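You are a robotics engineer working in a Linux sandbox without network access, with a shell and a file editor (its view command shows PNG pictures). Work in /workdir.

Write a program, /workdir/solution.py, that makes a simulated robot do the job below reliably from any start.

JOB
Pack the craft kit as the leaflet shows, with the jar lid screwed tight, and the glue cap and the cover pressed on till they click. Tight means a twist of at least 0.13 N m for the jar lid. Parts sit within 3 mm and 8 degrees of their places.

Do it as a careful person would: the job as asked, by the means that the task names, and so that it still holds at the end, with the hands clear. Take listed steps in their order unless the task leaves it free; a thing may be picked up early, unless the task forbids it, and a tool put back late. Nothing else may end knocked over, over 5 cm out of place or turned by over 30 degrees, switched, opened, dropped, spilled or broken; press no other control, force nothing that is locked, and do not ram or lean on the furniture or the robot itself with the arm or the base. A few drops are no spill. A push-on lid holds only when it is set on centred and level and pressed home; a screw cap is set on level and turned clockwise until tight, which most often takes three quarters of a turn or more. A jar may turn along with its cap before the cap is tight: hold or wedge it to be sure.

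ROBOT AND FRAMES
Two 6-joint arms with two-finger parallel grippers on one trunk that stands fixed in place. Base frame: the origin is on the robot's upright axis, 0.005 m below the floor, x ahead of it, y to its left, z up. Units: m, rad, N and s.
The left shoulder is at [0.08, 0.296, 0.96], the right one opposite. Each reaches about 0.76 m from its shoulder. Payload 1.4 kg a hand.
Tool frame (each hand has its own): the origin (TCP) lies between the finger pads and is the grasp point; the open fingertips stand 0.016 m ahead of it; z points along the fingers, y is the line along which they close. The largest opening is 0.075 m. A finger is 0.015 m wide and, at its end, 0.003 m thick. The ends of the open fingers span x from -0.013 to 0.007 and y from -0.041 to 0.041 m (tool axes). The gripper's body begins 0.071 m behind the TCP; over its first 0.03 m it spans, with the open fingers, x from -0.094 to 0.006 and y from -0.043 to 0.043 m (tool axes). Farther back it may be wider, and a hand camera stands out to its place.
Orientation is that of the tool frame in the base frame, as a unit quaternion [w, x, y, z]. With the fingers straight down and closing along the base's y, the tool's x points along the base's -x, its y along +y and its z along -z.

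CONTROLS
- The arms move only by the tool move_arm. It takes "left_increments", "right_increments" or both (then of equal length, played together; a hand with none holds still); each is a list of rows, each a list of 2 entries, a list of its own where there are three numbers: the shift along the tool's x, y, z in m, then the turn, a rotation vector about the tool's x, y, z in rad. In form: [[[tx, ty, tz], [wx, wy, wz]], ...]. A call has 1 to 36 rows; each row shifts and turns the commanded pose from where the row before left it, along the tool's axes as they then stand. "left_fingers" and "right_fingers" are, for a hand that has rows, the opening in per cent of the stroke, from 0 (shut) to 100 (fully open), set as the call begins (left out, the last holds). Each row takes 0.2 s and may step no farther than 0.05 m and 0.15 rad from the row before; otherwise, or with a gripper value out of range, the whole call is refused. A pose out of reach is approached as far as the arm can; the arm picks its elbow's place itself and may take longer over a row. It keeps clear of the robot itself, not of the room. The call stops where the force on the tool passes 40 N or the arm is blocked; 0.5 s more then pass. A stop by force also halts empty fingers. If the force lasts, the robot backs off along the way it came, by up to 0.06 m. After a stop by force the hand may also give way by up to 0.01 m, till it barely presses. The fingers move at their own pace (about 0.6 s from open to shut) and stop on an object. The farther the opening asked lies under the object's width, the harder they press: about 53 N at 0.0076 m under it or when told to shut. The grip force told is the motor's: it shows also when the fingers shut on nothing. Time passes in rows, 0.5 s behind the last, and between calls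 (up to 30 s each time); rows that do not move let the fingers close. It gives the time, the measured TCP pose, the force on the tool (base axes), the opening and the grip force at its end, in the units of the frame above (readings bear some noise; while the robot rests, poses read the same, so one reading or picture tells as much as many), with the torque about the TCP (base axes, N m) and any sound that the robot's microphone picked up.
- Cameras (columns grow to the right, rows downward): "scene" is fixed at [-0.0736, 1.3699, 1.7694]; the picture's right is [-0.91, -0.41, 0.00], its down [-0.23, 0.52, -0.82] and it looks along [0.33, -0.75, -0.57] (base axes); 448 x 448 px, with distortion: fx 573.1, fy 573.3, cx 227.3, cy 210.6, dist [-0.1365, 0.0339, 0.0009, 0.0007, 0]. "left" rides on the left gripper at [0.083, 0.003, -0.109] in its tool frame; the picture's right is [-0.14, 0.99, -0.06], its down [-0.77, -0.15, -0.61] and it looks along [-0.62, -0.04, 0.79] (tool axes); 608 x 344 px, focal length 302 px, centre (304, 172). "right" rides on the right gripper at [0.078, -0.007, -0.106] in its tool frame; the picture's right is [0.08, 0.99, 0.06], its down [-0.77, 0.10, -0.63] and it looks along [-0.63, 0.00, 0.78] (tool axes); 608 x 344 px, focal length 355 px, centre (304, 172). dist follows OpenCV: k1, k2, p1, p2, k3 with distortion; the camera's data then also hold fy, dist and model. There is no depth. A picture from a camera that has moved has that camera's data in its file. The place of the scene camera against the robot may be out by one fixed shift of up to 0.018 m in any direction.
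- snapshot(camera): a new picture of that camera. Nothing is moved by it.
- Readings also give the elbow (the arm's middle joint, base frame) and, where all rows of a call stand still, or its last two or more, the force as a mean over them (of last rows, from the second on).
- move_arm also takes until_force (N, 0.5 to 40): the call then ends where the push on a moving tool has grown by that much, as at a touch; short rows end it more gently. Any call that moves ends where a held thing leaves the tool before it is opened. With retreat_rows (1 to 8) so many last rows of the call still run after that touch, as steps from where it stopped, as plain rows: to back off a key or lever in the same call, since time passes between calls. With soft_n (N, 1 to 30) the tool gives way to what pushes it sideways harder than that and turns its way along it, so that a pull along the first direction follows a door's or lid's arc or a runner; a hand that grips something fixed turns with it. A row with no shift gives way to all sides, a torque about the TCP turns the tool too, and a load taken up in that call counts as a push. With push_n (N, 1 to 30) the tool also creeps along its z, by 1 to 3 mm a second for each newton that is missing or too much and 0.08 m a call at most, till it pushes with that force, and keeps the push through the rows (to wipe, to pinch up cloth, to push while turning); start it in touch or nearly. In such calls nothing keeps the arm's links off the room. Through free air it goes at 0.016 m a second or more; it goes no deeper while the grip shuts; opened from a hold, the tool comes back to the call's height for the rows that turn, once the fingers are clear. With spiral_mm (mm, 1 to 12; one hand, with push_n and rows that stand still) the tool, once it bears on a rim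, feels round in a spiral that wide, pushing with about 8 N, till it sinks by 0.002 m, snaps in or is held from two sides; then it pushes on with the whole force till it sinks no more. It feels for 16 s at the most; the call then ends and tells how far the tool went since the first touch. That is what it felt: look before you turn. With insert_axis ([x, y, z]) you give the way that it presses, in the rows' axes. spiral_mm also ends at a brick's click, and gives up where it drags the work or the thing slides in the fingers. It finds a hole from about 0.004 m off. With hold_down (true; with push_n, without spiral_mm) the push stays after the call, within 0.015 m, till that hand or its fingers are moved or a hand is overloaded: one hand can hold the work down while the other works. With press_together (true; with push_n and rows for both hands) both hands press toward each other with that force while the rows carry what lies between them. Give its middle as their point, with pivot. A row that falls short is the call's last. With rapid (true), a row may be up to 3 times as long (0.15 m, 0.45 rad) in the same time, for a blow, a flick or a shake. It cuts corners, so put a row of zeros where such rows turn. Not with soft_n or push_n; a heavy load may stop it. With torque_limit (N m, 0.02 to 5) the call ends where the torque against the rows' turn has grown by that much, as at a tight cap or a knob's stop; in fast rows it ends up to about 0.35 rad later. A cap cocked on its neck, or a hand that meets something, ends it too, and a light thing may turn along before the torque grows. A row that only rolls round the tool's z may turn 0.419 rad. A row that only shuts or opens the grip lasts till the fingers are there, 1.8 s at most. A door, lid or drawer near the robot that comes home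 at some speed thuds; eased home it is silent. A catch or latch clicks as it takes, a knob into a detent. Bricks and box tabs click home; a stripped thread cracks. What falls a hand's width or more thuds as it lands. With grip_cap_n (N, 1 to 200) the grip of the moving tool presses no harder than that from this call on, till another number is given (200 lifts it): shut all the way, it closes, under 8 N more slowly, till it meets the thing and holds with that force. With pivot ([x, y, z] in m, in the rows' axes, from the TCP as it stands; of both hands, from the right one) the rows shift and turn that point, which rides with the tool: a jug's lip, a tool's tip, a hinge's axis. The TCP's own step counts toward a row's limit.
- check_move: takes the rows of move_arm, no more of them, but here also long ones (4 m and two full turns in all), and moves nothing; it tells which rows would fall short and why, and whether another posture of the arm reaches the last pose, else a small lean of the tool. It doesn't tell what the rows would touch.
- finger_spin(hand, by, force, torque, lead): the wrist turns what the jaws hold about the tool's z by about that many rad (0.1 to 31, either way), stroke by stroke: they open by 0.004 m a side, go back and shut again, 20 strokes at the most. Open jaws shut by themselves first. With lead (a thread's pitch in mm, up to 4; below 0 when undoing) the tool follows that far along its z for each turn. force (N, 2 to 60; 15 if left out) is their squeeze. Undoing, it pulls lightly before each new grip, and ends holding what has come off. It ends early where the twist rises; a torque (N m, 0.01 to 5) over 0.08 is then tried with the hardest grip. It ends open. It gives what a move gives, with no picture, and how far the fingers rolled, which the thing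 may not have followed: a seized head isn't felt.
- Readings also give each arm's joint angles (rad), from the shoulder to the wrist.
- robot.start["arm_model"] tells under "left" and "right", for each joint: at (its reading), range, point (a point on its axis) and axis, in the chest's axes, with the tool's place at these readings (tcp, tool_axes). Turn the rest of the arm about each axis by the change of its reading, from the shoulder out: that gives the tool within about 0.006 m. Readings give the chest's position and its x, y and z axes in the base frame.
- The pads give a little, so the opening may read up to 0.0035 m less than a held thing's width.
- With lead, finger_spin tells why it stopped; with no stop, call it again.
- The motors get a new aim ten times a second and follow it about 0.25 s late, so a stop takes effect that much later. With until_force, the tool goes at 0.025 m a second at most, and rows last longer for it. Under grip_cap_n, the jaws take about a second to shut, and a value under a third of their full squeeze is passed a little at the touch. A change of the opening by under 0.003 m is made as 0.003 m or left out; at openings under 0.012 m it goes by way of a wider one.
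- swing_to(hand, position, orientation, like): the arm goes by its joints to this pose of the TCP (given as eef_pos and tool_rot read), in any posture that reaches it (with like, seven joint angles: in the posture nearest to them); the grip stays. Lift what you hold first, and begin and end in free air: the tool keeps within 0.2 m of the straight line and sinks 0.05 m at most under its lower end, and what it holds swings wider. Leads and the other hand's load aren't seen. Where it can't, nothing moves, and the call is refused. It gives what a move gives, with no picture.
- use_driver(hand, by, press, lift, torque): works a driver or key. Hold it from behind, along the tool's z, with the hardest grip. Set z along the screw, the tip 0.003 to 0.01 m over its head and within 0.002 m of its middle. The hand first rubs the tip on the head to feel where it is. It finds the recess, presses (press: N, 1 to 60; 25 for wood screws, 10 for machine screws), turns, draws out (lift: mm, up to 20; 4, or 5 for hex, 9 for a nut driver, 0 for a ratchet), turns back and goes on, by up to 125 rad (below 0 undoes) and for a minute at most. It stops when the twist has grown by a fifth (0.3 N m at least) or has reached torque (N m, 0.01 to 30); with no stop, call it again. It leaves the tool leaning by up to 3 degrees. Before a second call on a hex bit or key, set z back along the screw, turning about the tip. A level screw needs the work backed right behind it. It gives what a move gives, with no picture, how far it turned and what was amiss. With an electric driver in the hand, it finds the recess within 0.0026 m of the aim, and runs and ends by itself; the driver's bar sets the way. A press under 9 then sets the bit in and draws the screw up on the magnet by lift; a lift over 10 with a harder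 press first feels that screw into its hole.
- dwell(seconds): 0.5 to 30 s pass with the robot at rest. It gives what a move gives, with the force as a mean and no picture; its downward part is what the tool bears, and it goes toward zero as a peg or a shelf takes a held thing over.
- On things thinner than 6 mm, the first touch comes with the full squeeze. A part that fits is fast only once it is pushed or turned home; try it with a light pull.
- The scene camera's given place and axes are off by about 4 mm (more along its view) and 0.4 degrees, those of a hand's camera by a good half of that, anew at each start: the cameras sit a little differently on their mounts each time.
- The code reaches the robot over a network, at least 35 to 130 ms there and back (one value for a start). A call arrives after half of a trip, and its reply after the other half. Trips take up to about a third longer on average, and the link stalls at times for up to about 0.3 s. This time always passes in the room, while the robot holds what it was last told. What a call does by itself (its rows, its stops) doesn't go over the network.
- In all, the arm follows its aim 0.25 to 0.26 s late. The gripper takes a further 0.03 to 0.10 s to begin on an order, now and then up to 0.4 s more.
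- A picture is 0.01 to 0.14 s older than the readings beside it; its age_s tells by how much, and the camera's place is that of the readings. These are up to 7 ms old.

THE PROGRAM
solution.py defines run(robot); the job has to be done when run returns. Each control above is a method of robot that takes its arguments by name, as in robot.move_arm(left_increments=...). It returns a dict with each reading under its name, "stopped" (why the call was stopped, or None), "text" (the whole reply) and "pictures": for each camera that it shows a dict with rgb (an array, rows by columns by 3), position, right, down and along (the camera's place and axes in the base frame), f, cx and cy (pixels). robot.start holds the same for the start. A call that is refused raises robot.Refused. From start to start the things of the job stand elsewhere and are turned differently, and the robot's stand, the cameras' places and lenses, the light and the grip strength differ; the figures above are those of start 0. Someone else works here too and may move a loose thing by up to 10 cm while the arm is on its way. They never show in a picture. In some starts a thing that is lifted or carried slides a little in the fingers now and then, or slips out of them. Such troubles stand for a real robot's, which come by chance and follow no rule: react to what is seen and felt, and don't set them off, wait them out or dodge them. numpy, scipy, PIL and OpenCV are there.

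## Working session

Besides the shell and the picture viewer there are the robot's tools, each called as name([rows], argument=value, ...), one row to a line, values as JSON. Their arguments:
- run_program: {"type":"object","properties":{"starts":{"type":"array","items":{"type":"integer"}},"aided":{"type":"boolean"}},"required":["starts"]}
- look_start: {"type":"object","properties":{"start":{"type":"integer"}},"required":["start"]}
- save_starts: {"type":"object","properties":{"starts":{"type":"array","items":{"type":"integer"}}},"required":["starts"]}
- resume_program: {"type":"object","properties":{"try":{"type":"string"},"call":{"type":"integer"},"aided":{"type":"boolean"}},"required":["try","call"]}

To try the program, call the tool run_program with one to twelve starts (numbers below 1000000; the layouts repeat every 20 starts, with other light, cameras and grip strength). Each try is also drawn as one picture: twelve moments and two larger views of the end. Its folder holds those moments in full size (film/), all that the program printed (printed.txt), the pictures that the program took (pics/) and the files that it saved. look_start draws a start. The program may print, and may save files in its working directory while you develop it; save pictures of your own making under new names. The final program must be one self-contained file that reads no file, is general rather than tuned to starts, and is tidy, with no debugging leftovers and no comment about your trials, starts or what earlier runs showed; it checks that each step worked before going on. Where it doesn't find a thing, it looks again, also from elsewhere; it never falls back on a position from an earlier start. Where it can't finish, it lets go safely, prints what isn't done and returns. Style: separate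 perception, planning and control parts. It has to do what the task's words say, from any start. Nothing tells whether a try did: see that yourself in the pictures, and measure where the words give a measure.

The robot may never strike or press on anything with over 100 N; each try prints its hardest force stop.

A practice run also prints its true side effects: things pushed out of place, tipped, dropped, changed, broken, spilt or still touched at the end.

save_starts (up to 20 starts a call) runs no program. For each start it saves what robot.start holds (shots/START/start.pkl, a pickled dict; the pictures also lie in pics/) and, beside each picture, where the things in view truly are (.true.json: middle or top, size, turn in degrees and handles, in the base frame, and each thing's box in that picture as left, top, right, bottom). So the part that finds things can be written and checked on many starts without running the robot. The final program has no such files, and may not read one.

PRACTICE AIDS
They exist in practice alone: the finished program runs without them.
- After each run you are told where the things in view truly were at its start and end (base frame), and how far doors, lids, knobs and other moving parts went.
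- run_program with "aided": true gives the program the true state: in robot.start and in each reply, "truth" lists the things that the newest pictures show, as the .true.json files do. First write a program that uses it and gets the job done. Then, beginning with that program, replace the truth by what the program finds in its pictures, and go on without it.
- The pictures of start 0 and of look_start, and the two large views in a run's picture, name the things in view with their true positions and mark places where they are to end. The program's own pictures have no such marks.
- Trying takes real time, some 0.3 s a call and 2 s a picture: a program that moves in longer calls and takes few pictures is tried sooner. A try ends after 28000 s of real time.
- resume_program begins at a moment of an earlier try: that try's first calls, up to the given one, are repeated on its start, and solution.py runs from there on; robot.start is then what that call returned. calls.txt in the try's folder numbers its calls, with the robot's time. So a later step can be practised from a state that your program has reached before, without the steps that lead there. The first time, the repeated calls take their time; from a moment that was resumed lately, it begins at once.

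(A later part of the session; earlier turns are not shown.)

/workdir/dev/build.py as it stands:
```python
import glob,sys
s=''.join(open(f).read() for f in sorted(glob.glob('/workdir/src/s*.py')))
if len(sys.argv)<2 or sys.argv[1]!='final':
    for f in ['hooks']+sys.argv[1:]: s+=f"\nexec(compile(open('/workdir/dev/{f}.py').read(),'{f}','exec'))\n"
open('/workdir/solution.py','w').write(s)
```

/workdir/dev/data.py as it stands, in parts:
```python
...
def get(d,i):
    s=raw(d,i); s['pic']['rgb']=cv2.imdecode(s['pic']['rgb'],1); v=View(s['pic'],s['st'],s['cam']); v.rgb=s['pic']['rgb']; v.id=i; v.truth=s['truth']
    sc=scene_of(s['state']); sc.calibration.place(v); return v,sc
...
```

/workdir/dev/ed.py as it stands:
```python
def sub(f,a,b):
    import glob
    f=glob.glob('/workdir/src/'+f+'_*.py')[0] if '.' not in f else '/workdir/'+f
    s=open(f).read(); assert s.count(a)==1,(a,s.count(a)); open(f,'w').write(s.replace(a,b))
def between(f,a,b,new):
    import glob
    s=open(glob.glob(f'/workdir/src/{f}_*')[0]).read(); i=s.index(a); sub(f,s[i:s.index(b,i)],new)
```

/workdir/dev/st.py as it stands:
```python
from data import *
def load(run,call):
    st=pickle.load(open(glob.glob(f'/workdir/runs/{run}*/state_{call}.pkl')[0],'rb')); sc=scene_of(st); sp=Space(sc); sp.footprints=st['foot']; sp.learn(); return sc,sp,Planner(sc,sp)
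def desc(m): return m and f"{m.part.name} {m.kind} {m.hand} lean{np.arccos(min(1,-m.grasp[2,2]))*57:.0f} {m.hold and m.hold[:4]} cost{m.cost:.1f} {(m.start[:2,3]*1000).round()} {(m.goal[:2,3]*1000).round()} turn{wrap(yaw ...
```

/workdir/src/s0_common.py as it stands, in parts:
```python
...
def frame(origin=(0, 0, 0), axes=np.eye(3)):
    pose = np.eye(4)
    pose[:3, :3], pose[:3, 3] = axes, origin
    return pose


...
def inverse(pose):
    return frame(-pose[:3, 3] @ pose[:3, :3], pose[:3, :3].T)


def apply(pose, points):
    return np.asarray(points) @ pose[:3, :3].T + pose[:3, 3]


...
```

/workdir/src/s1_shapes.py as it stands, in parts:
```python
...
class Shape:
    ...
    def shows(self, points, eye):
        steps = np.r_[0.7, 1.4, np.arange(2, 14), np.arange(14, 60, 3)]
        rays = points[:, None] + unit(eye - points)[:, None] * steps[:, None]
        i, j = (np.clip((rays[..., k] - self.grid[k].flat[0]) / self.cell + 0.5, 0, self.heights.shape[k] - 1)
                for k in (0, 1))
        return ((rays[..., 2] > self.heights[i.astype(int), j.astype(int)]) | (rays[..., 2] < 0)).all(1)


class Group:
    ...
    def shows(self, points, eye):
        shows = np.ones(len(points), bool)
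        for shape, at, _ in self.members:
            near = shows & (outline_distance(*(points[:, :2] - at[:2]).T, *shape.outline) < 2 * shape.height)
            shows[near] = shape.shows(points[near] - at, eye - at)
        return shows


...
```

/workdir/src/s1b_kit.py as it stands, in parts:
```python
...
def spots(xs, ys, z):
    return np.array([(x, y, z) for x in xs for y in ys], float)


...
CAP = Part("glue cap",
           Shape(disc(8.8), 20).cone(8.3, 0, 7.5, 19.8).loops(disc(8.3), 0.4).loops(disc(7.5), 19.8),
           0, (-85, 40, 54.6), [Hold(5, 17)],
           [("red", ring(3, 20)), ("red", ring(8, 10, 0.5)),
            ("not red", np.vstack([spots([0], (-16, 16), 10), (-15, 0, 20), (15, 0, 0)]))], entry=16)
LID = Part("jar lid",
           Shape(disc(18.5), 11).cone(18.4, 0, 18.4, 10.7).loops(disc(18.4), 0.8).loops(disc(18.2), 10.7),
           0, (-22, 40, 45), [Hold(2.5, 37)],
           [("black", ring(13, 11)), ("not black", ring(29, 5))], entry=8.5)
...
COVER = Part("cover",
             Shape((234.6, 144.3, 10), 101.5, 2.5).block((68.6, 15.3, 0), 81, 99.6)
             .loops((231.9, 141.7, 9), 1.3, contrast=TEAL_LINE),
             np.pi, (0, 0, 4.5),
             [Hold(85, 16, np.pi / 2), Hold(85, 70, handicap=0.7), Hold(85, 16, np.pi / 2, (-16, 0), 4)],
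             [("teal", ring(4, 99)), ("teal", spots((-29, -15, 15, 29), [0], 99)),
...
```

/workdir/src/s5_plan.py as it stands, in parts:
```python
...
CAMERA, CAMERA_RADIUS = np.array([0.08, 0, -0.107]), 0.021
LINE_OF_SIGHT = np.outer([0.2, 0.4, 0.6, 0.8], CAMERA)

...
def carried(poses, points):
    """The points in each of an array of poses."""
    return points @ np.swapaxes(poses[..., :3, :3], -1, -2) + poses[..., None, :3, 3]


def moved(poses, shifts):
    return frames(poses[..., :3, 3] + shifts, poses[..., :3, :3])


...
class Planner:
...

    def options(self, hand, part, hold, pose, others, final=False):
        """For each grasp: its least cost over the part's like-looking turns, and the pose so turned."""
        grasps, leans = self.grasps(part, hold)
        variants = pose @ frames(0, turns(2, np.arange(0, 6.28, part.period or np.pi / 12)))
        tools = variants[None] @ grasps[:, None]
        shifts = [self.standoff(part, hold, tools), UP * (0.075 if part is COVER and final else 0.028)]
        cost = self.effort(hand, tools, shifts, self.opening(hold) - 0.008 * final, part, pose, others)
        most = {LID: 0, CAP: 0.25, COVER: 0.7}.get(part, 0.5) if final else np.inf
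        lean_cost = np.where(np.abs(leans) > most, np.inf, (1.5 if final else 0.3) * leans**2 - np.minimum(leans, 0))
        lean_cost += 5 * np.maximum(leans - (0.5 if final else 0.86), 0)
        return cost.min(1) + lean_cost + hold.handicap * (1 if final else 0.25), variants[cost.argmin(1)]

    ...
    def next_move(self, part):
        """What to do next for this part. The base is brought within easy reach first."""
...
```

```bash
cd /workdir/dev; python - <<'E'
from ed import *
sub('s5','''        most = {LID: 0, CAP: 0.25, COVER: 0.7}.get(part, 0.5) if final else np.inf
''','''        if final:
            cost += self.blindness(hand, moved(tools, shifts[1]), pose @ frame(-part.seat * self.scene.size))
        most = {LID: 0, CAP: 0.25, COVER: 0.7}.get(part, 0.5) if final else np.inf
''')
sub('s5','''    def options(self, hand,''','''    def blindness(self, hand, tools, base):
        """A cost for tool poses from which little of the base shows."""
        points = apply(base, spots(range(-110, 111, 20), range(-66, 67, 22), 17) * self.scene.size)
        seen = carried(inverse(tools @ self.scene.calibration.mounts[hand]), points)
        share = (np.abs(seen[..., :2]) < FIELD_OF_VIEW * seen[..., 2:]).all(-1).mean(-1)
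        return np.where(share > 0.05, 8 * np.maximum(0.2 - share, 0), np.inf)

    def options(self, hand,''')
sub('s5','''LINE_OF_SIGHT =''','''FIELD_OF_VIEW = np.array([0.88, 0.49])  # tangents of the half angles
LINE_OF_SIGHT =''')
E
grep -n "def inverse" -A6 ../src/s0_common.py; cat > tmp_c.py <<'E'
from st import *
import time
for run,call,p in (('029_start127',514,COVER),('029_start127',617,COVER),('028_start104',342,LID)):
    sc,sp,pl=load(run,call); t=time.time(); print(desc(pl.next_move(p)),time.time()-t)
E
python tmp_c.py; grep -n "MOVE.*bottle" ../runs/028_start112/log.txt
```

```text
42:def inverse(pose):
43-    return frame(-pose[:3, 3] @ pose[:3, :3], pose[:3, :3].T)
44-
45-
46-def apply(pose, points):
47-    return np.asarray(points) @ pose[:3, :3].T + pose[:3, 3]
48-
608:MOVE @257 glue bottle seat right lean27 w26 cost0.9 [ 621.3 -293.7] [447.3 -19.1] cpu61
647:MOVE @281 glue bottle seat right lean27 w26 cost1.0 [ 626.  -293.3] [447.3 -19.1] cpu62Traceback (most recent call last):
  File "/workdir/dev/tmp_c.py", line 4, in <module>
    sc,sp,pl=load(run,call); t=time.time(); print(desc(pl.next_move(p)),time.time()-t)
                                                       ~~~~~~~~~~~~^^^
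  File "/workdir/src/s5_plan.py", line 469, in next_move
    if not scene.seated or not self.workable(base):
                               ~~~~~~~~~~~~~^^^^^^
  File "/workdir/src/s5_plan.py", line 401, in workable
    return all(any(np.isfinite(cost).any() for cost, _ in
                   self.table_of(part, self.scene.seat(part, base), True, {}).values())
               for part in PARTS[::-1] if part not in self.scene.seated)
  File "/workdir/src/s5_plan.py", line 402, in <genexpr>
    self.table_of(part, self.scene.seat(part, base), True, {}).values())
    ~~~~~~~~~~~~~^^^^^^^^^^^^^^^^^^^^^^^^^^^^^^^^^^^^^^^^^^^^^
  File "/workdir/src/s5_plan.py", line 271, in table_of
    return {(hand, hold): self.options(hand, part, hold, pose, others, final)
                          ~~~~~~~~~~~~^^^^^^^^^^^^^^^^^^^^^^^^^^^^^^^^^^^^^^^
  File "/workdir/src/s5_plan.py", line 258, in options
    cost += self.blindness(hand, moved(tools, shifts[1]), pose @ frame(-part.seat * self.scene.size))
            ~~~~~~~~~~~~~~^^^^^^^^^^^^^^^^^^^^^^^^^^^^^^^^^^^^^^^^^^^^^^^^^^^^^^^^^^^^^^^^^^^^^^^^^^^
  File "/workdir/src/s5_plan.py", line 246, in blindness
    seen = carried(inverse(tools @ self.scene.calibration.mounts[hand]), points)
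                   ~~~~~~~^^^^^^^^^^^^^^^^^^^^^^^^^^^^^^^^^^^^^^^^^^^^^
  File "/workdir/src/s0_common.py", line 43, in inverse
    return frame(-pose[:3, 3] @ pose[:3, :3], pose[:3, :3].T)
                  ~~~~^^^^^^^
IndexError: index 3 is out of bounds for axis 1 with size 2
```

```bash
cd /workdir/dev; sed -i 's/carried(inverse(tools @ self.scene.calibration.mounts\[hand\]), points)/carried(np.linalg.inv(tools @ self.scene.calibration.mounts[hand]), points)/' ../src/s5_plan.py; sed -i "s/('028_start104',342,LID)/('028_start104',342,LID),('028_start112',257,BOTTLE)/" tmp_c.py; python tmp_c.py; cat t_plan.py
```

```text
cover relay right lean34 (85, 70, 0.0, (0, 0)) cost4.4 [ 643. -166.] [ 625. -175.] turn0 0.530620813369751
cover seat right lean34 (85, 16, 1.5707963267948966, (0, 0)) cost2.1 [599. -98.] [424.  62.] turn32 0.47301316261291504
jar lid seat right lean0 (2.5, 37, 0.0, (0, 0)) cost1.2 [ 503. -177.] [407.  51.] turn-1 0.09377527236938477
glue bottle seat right lean27 (17, 26, 0.0, (0, 0)) cost0.9 [ 621. -294.] [447. -19.] turn48 0.12976694107055664
from models import *
import sys,time
L=pickle.load(open('/workdir/dev/layouts.pkl','rb'))
def setup(k,seed=0):
    D=L[k]; sc=Scene(); C=sc.calibration; b=D['kit base']; z=b['foot_top_z'][0]; rng=np.random.default_rng(seed*20+k)
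    if seed: C.state[:30]+=rng.normal(size=30)*np.sqrt(np.diag(C.covariance))[:30]*np.r_[([.8]*6+[.1]*6)*2,[.5]*6]
    C.state[C.BASE]=*b['centre'][:2],z,np.radians(b['yaw']); C.state[C.SCALE]=b['size'][0]/.24; o=rng.permutation(4)
    for n,t in D.items():
        p=CHALKS[o[int(n[5])]] if n.startswith('chalk') else TN.get(n)
        if p and p is not BASE: sc.loose[p]=upright(*t['centre'][:2],z,np.radians(t.get('yaw') or 0))
    sp=Space(sc); sp.learn(); return sc,sp,Planner(sc,sp)
def sim(k,seed):
    sc,sp,pl=setup(k,seed); C=sc.calibration; t0=time.time(); out=[]; Q={h:parked(h) for h in HANDS}
    def do(m):
        a,b=m.start@m.grasp,m.goal@m.grasp; sh=0
        if m.hold:
            _,sh=sp.route(m.hand,Q[m.hand],C.joints_for(m.hand,moved(a,pl.standoff(m.part,m.hold,a))),pl.opening(m.hold))
            if m.part is not BASE:
                sc.loose.pop(m.part); up=UP*(0.075 if m.part is COVER and (m.kind=='seat') else .035)
                sh=max(sh,sp.route(m.hand,C.joints_for(m.hand,moved(a,UP*.035)),C.joints_for(m.hand,moved(b,up)),m.hold.width*sc.size,sc.hull(m.part,inverse(m.grasp)))[1])
        for h in HANDS: Q[h]=parked(h)
        Q[m.hand]=C.joints_for(m.hand,moved(b,UP*.04))
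        out.append(f"{''.join(w[:2] for w in m.part.name.split())}{'!' if (m.kind=='seat') else '>' if m.hold else '~'}{m.hand[0]}{np.arccos(min(1,-m.grasp[2,2]))*57:.0f}{'e' if m.hold and m.hold.width>60 else ''}"+(f":{m.cost:.0f}" if m.cost>2.5 else '')+(f"[{sh*1000:.0f}]" if sh>.004 else ''))
        if m.part is BASE: C.loosen_base(0,m.goal)
        elif (m.kind=='seat'): sc.seated[m.part]=sc.place(m.part); sc.fast.add(m.part)
        else: sc.loose[m.part]=m.goal
    for p in PARTS:
        for i in range(14 if p is PARTS[0] else 9):
            m=pl.next_move(p)
            if m: do(m)
            if not m or m.kind=='seat': break
        if p not in sc.seated: out.append('FAIL '+p.name)
        if p is LID and not pl.stroke(): out.append('NOSTROKE')
    out=[o for o in out if '!' not in o or ':' in o or '[' in o or o[:2]=='co']
    print(k,f'{time.time()-t0:.0f}s',len(out)-1,' '.join(out),flush=True)
if __name__=='__main__':
    for k in eval(sys.argv[1]): sim(k%20,k//20)
```

```bash
cd /workdir/dev; sed -i 's/    sp=Space(sc); sp.learn(); return sc,sp,Planner(sc,sp)/    C.mounts=pickle.load(open("\/workdir\/runs\/029_start127\/state_514.pkl","rb"))["mounts"]\n&/' t_plan.py; (python t_plan.py "range(0,20,2)" & python t_plan.py "range(1,20,2)"; wait) | sort -n; python build.py final; wc ../solution.py
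```

```text
0 22s 13 grch>l7 stro>l14 glja>l0 ba>r34 glbo>l44 glca>r7 jali~r59:9 jali~r59:7 jali~r50:7 jali~r41:7 jali~r41:6 jali~l50:5 jali>l27 co!r21
1 8s 5 orch>l0 yech>l7 glca>l0 ba>l34 pich>l40e co!r21e
2 9s 8 grch>r0 sp>r0 glbo>r0 ba>r14 pich>l27 stro>r44 glja>l0 glca>r44 co!r7
3 10s 9 yech>l0 orch>l7 stro>r27 sp>l0 ba>r7 grch~l50:6 grch>l40e glca>r0 jali>l14 co!r14
4 7s 3 yech>l0 ba>l21 co>r27e co!r14
5 6s 3 pich>l0 ba>r0 glja>r34 co!r21
6 5s 2 grch>r0 ba>r0 co!r14
7 8s 6 ba>l0 yech>l26 grch>l34e jali>r34 co~r64:6 co>r57e:6 co!r27
8 6s 4 st>l0 ba>l0 stro>l44 jali>l27 co!r21
9 9s 8 grch>l0 sp>l0 st>r0 glbo>l0 ba>r27 yech>l49e stro>l44 jali>l34 co!r27
10 8s 7 grch>r0 stro>r7 ba>r7 orch>r34 sp>r44 glja>r40 co>r27e co!r0
11 7s 5 jali>r14 ba>r0 yech>r49:3 sp>l0 glca>l34 co!r14
12 5s 3 glca>l0 ba>r0 stro>r44 co!r0
13 7s 4 stro>r0 glca>r0 ba>r14 glja>r49 co!r7
14 12s 9 glja>l7 sp>l0 glca>l14 ba>r21 orch>l44e:3 grch>l34e jali~l55:6 jali>l40 co>r40e:4 co!r27e
15 5s 3 ba>r0 grch>l40 sp>r34 co!r14
16 6s 5 ba>l14 st>l40 glja>l44 glca>l40 jali>l40 co!r7
17 4s 0 co!r7
18 12s 8 glja>l0 st>r0 ba>l21 orch>l49:3 yech~l55:5 yech>l40 jali>l34:4 co>r57:4 co!r21
19 5s 2 stro>r7 ba>l7 co!r7
  2009  12387 105517 ../solution.py
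```

run_program(starts=[147,148], aided=false)

```text
start 147: the program ran to its end; ended at 949 s after 603 calls; force stops 0; side effects: none; picture: runs/030_start147/film.png
truly, at the start (base frame, m): kit base middle [0.481, 0.108, 0.753], turned 118.0 degrees; chalk pastel middle [0.421, 0.299, 0.741], turned 169.0 degrees; chalk pastel middle [0.624, 0.021, 0.741], turned -36.0 degrees; chalk pastel middle [0.233, 0.213, 0.741], turned -49.0 degrees; chalk pastel middle [0.33, 0.29, 0.741], turned 49.0 degrees; glue bottle middle [0.404, -0.096, 0.763], turned -102.0 degrees; glitter jar middle [0.303, 0.053, 0.754], turned -116.0 degrees; yarn spool middle [0.291, 0.179, 0.754], turned -110.0 degrees; sticker roll middle [0.544, 0.351, 0.743], turned -66.0 degrees; stamp block middle [0.558, 0.255, 0.747], turned -150.0 degrees; bottle cap middle [0.534, -0.111, 0.743], turned -7.0 degrees; jar lid middle [0.654, -0.097, 0.739], turned -171.0 degrees; kit cover middle [0.767, -0.322, 0.783], turned 121.0 degrees; saturn ball middle [0.155, 0.466, 0.763], turned -51.0 degrees; jupiter ball middle [0.242, 0.531, 0.768], turned -21.0 degrees; mercury ball middle [0.137, 0.531, 0.757], turned -20.0 degrees
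truly, at the end (base frame, m): kit base middle [0.421, 0.056, 0.753], turned 92.0 degrees; chalk pastel middle [0.449, -0.032, 0.75], turned 92.0 degrees; chalk pastel middle [0.448, 0.0, 0.751], turned -88.0 degrees; chalk pastel middle [0.447, 0.032, 0.751], turned -89.0 degrees; chalk pastel middle [0.446, 0.063, 0.751], turned 92.0 degrees; glue bottle middle [0.385, -0.027, 0.772], turned -104.0 degrees; glitter jar middle [0.383, 0.034, 0.764], turned -158.0 degrees; yarn spool middle [0.381, 0.095, 0.771], turned -107.0 degrees; sticker roll middle [0.42, 0.137, 0.76], turned -12.0 degrees; stamp block middle [0.458, 0.101, 0.756], turned -178.0 degrees; bottle cap middle [0.385, -0.027, 0.797], turned -3.0 degrees; jar lid middle [0.383, 0.034, 0.783], turned -54.0 degrees; kit cover middle [0.421, 0.056, 0.788], turned 92.0 degrees; mercury ball middle [0.137, 0.531, 0.757], turned -20.0 degrees; neptune ball middle [0.049, 0.506, 0.761], turned -46.0 degrees
the cover isn't where it was
the cover has moved
the cover has slipped out
stopped in row 8 (right hand): the held thing left the tool; the commanded pose is now the measured one
The kit is packed.

start 148: the program ran to its end; ended at 827 s after 566 calls; force stops 0; side effects: none; picture: runs/030_start148/film.png
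truly, at the start (base frame, m): kit base middle [0.503, -0.023, 0.757], turned 168.0 degrees; chalk pastel middle [0.306, 0.157, 0.744], turned -162.0 degrees; chalk pastel middle [0.567, 0.191, 0.744], turned -142.0 degrees; chalk pastel middle [0.407, -0.262, 0.744], turned -117.0 degrees; chalk pastel middle [0.468, 0.386, 0.744], turned -4.0 degrees; glue bottle middle [0.479, 0.139, 0.767], turned -164.0 degrees; glitter jar middle [0.319, -0.105, 0.758], turned -11.0 degrees; yarn spool middle [0.572, 0.082, 0.758], turned 97.0 degrees; sticker roll middle [0.668, 0.281, 0.747], turned 55.0 degrees; stamp block middle [0.309, 0.048, 0.75], turned -71.0 degrees; bottle cap middle [0.4, -0.306, 0.747], turned -30.0 degrees; jar lid middle [0.632, 0.2, 0.742], turned -96.0 degrees; kit cover middle [0.596, -0.358, 0.788], turned 131.0 degrees; venus ball middle [0.395, 0.639, 0.762], turned -116.0 degrees; saturn ball middle [0.459, 0.648, 0.766], turned -122.0 degrees; neptune ball middle [0.372, 0.715, 0.765], turned -61.0 degrees
truly, at the end (base frame, m): kit base middle [0.433, -0.008, 0.757], turned 156.0 degrees; chalk pastel middle [0.527, -0.023, 0.754], turned 156.0 degrees; chalk pastel middle [0.497, -0.009, 0.754], turned -24.0 degrees; chalk pastel middle [0.467, 0.004, 0.754], turned -24.0 degrees; chalk pastel middle [0.437, 0.018, 0.754], turned 156.0 degrees; glue bottle middle [0.494, -0.08, 0.777], turned 169.0 degrees; glitter jar middle [0.437, -0.054, 0.768], turned -84.0 degrees; yarn spool middle [0.381, -0.029, 0.775], turned 94.0 degrees; sticker roll middle [0.358, 0.026, 0.764], turned 12.0 degrees; stamp block middle [0.408, 0.046, 0.76], turned -24.0 degrees; bottle cap middle [0.494, -0.08, 0.802], turned -8.0 degrees; jar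 lid middle [0.437, -0.054, 0.787], turned 58.0 degrees; kit cover middle [0.433, -0.008, 0.793], turned 156.0 degrees
The kit is packed.
```

View /workdir/runs/030_start147/film.png

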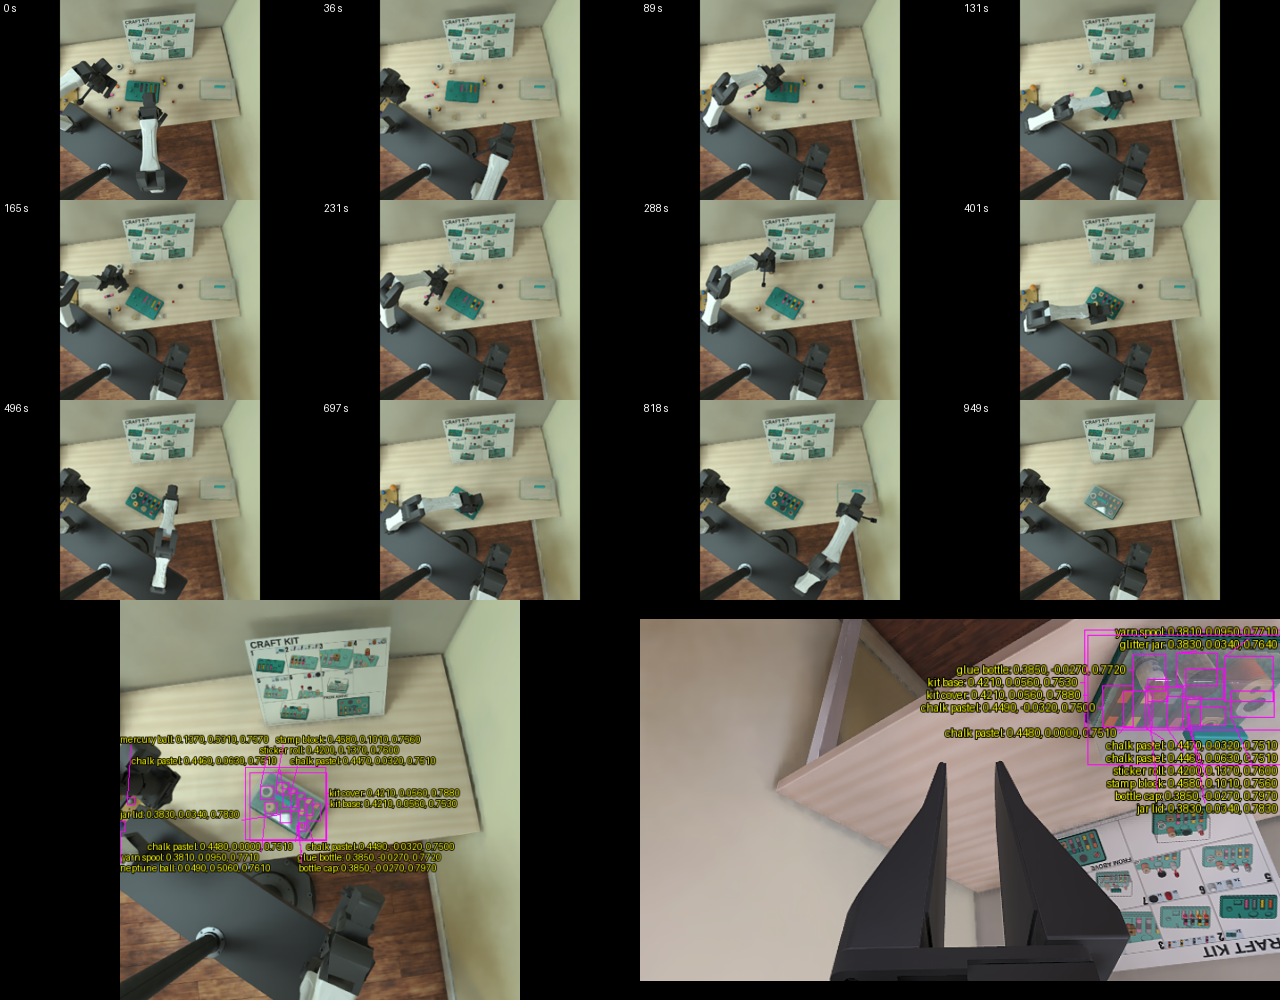

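```bash
cd /workdir; ls runs/030_start147 | head; cat runs/030_start147/printed.txt; cp solution.py dev/final_030.py
```

```text
calls.txt
film
film.png
pics
printed.txt
solution.py
the cover isn't where it was
the cover has moved
the cover has slipped out
stopped in row 8 (right hand): the held thing left the tool; the commanded pose is now the measured one
The kit is packed.
```

```bash
cd /workdir/dev; python build.py; grep -n -B12 "left the tool\|slipped" ../runs/024_start114/log.txt | grep -E "move|MOVE|SETB" | cut -c1-200 | head
```

```text
1095-  #535 move r n2 t847.4 [ 545.6 -225.4  866.5] F [5.6 1.9 0.8] Mz 0.0 o 0.0312  
1098-  #537 move r n9 t849.9 [ 548.2 -232.8  847. ] F [1.3 0.1 1.3] Mz -0.06 o 0.0312 {'until_force': 22} 
1099-  #538 move r n3 t851.1 [ 547.  -232.1  843.2] F [4.7 1.5 0.4] Mz -0.05 o 0.0312 {'until_force': 22} 
1100-  #539 move r n3 t852.3 [ 547.7 -233.1  843.6] F [-0.1  0.9 -0.3] Mz -0.03 o 0.0312 {'until_force': 22} 
1101-  #540 move r n3 t853.9 [ 548.7 -232.6  844.8] F [2.2 0.8 2.6] Mz 0.01 o 0.0153 {'grip_cap_n': 45} 
1104-  #542 move r n7 t856.0 [ 548.3 -232.6  867.4] F [-1.8  0.1 -1.1] Mz 0.02 o 0.0153  
1105:  !#543 move r n30 t859.4 [ 474.8 -153.9  969.1] F [-1.9 -1.2 -1.7] Mz 0.03 o 0.0  stopped in row 10 (right hand): the held thing left the tool; the commanded pose is now the measured one
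1106:SETBACK stopped in row 10 (right hand): the held thing left the tool; the commanded pose is now the measured one
```

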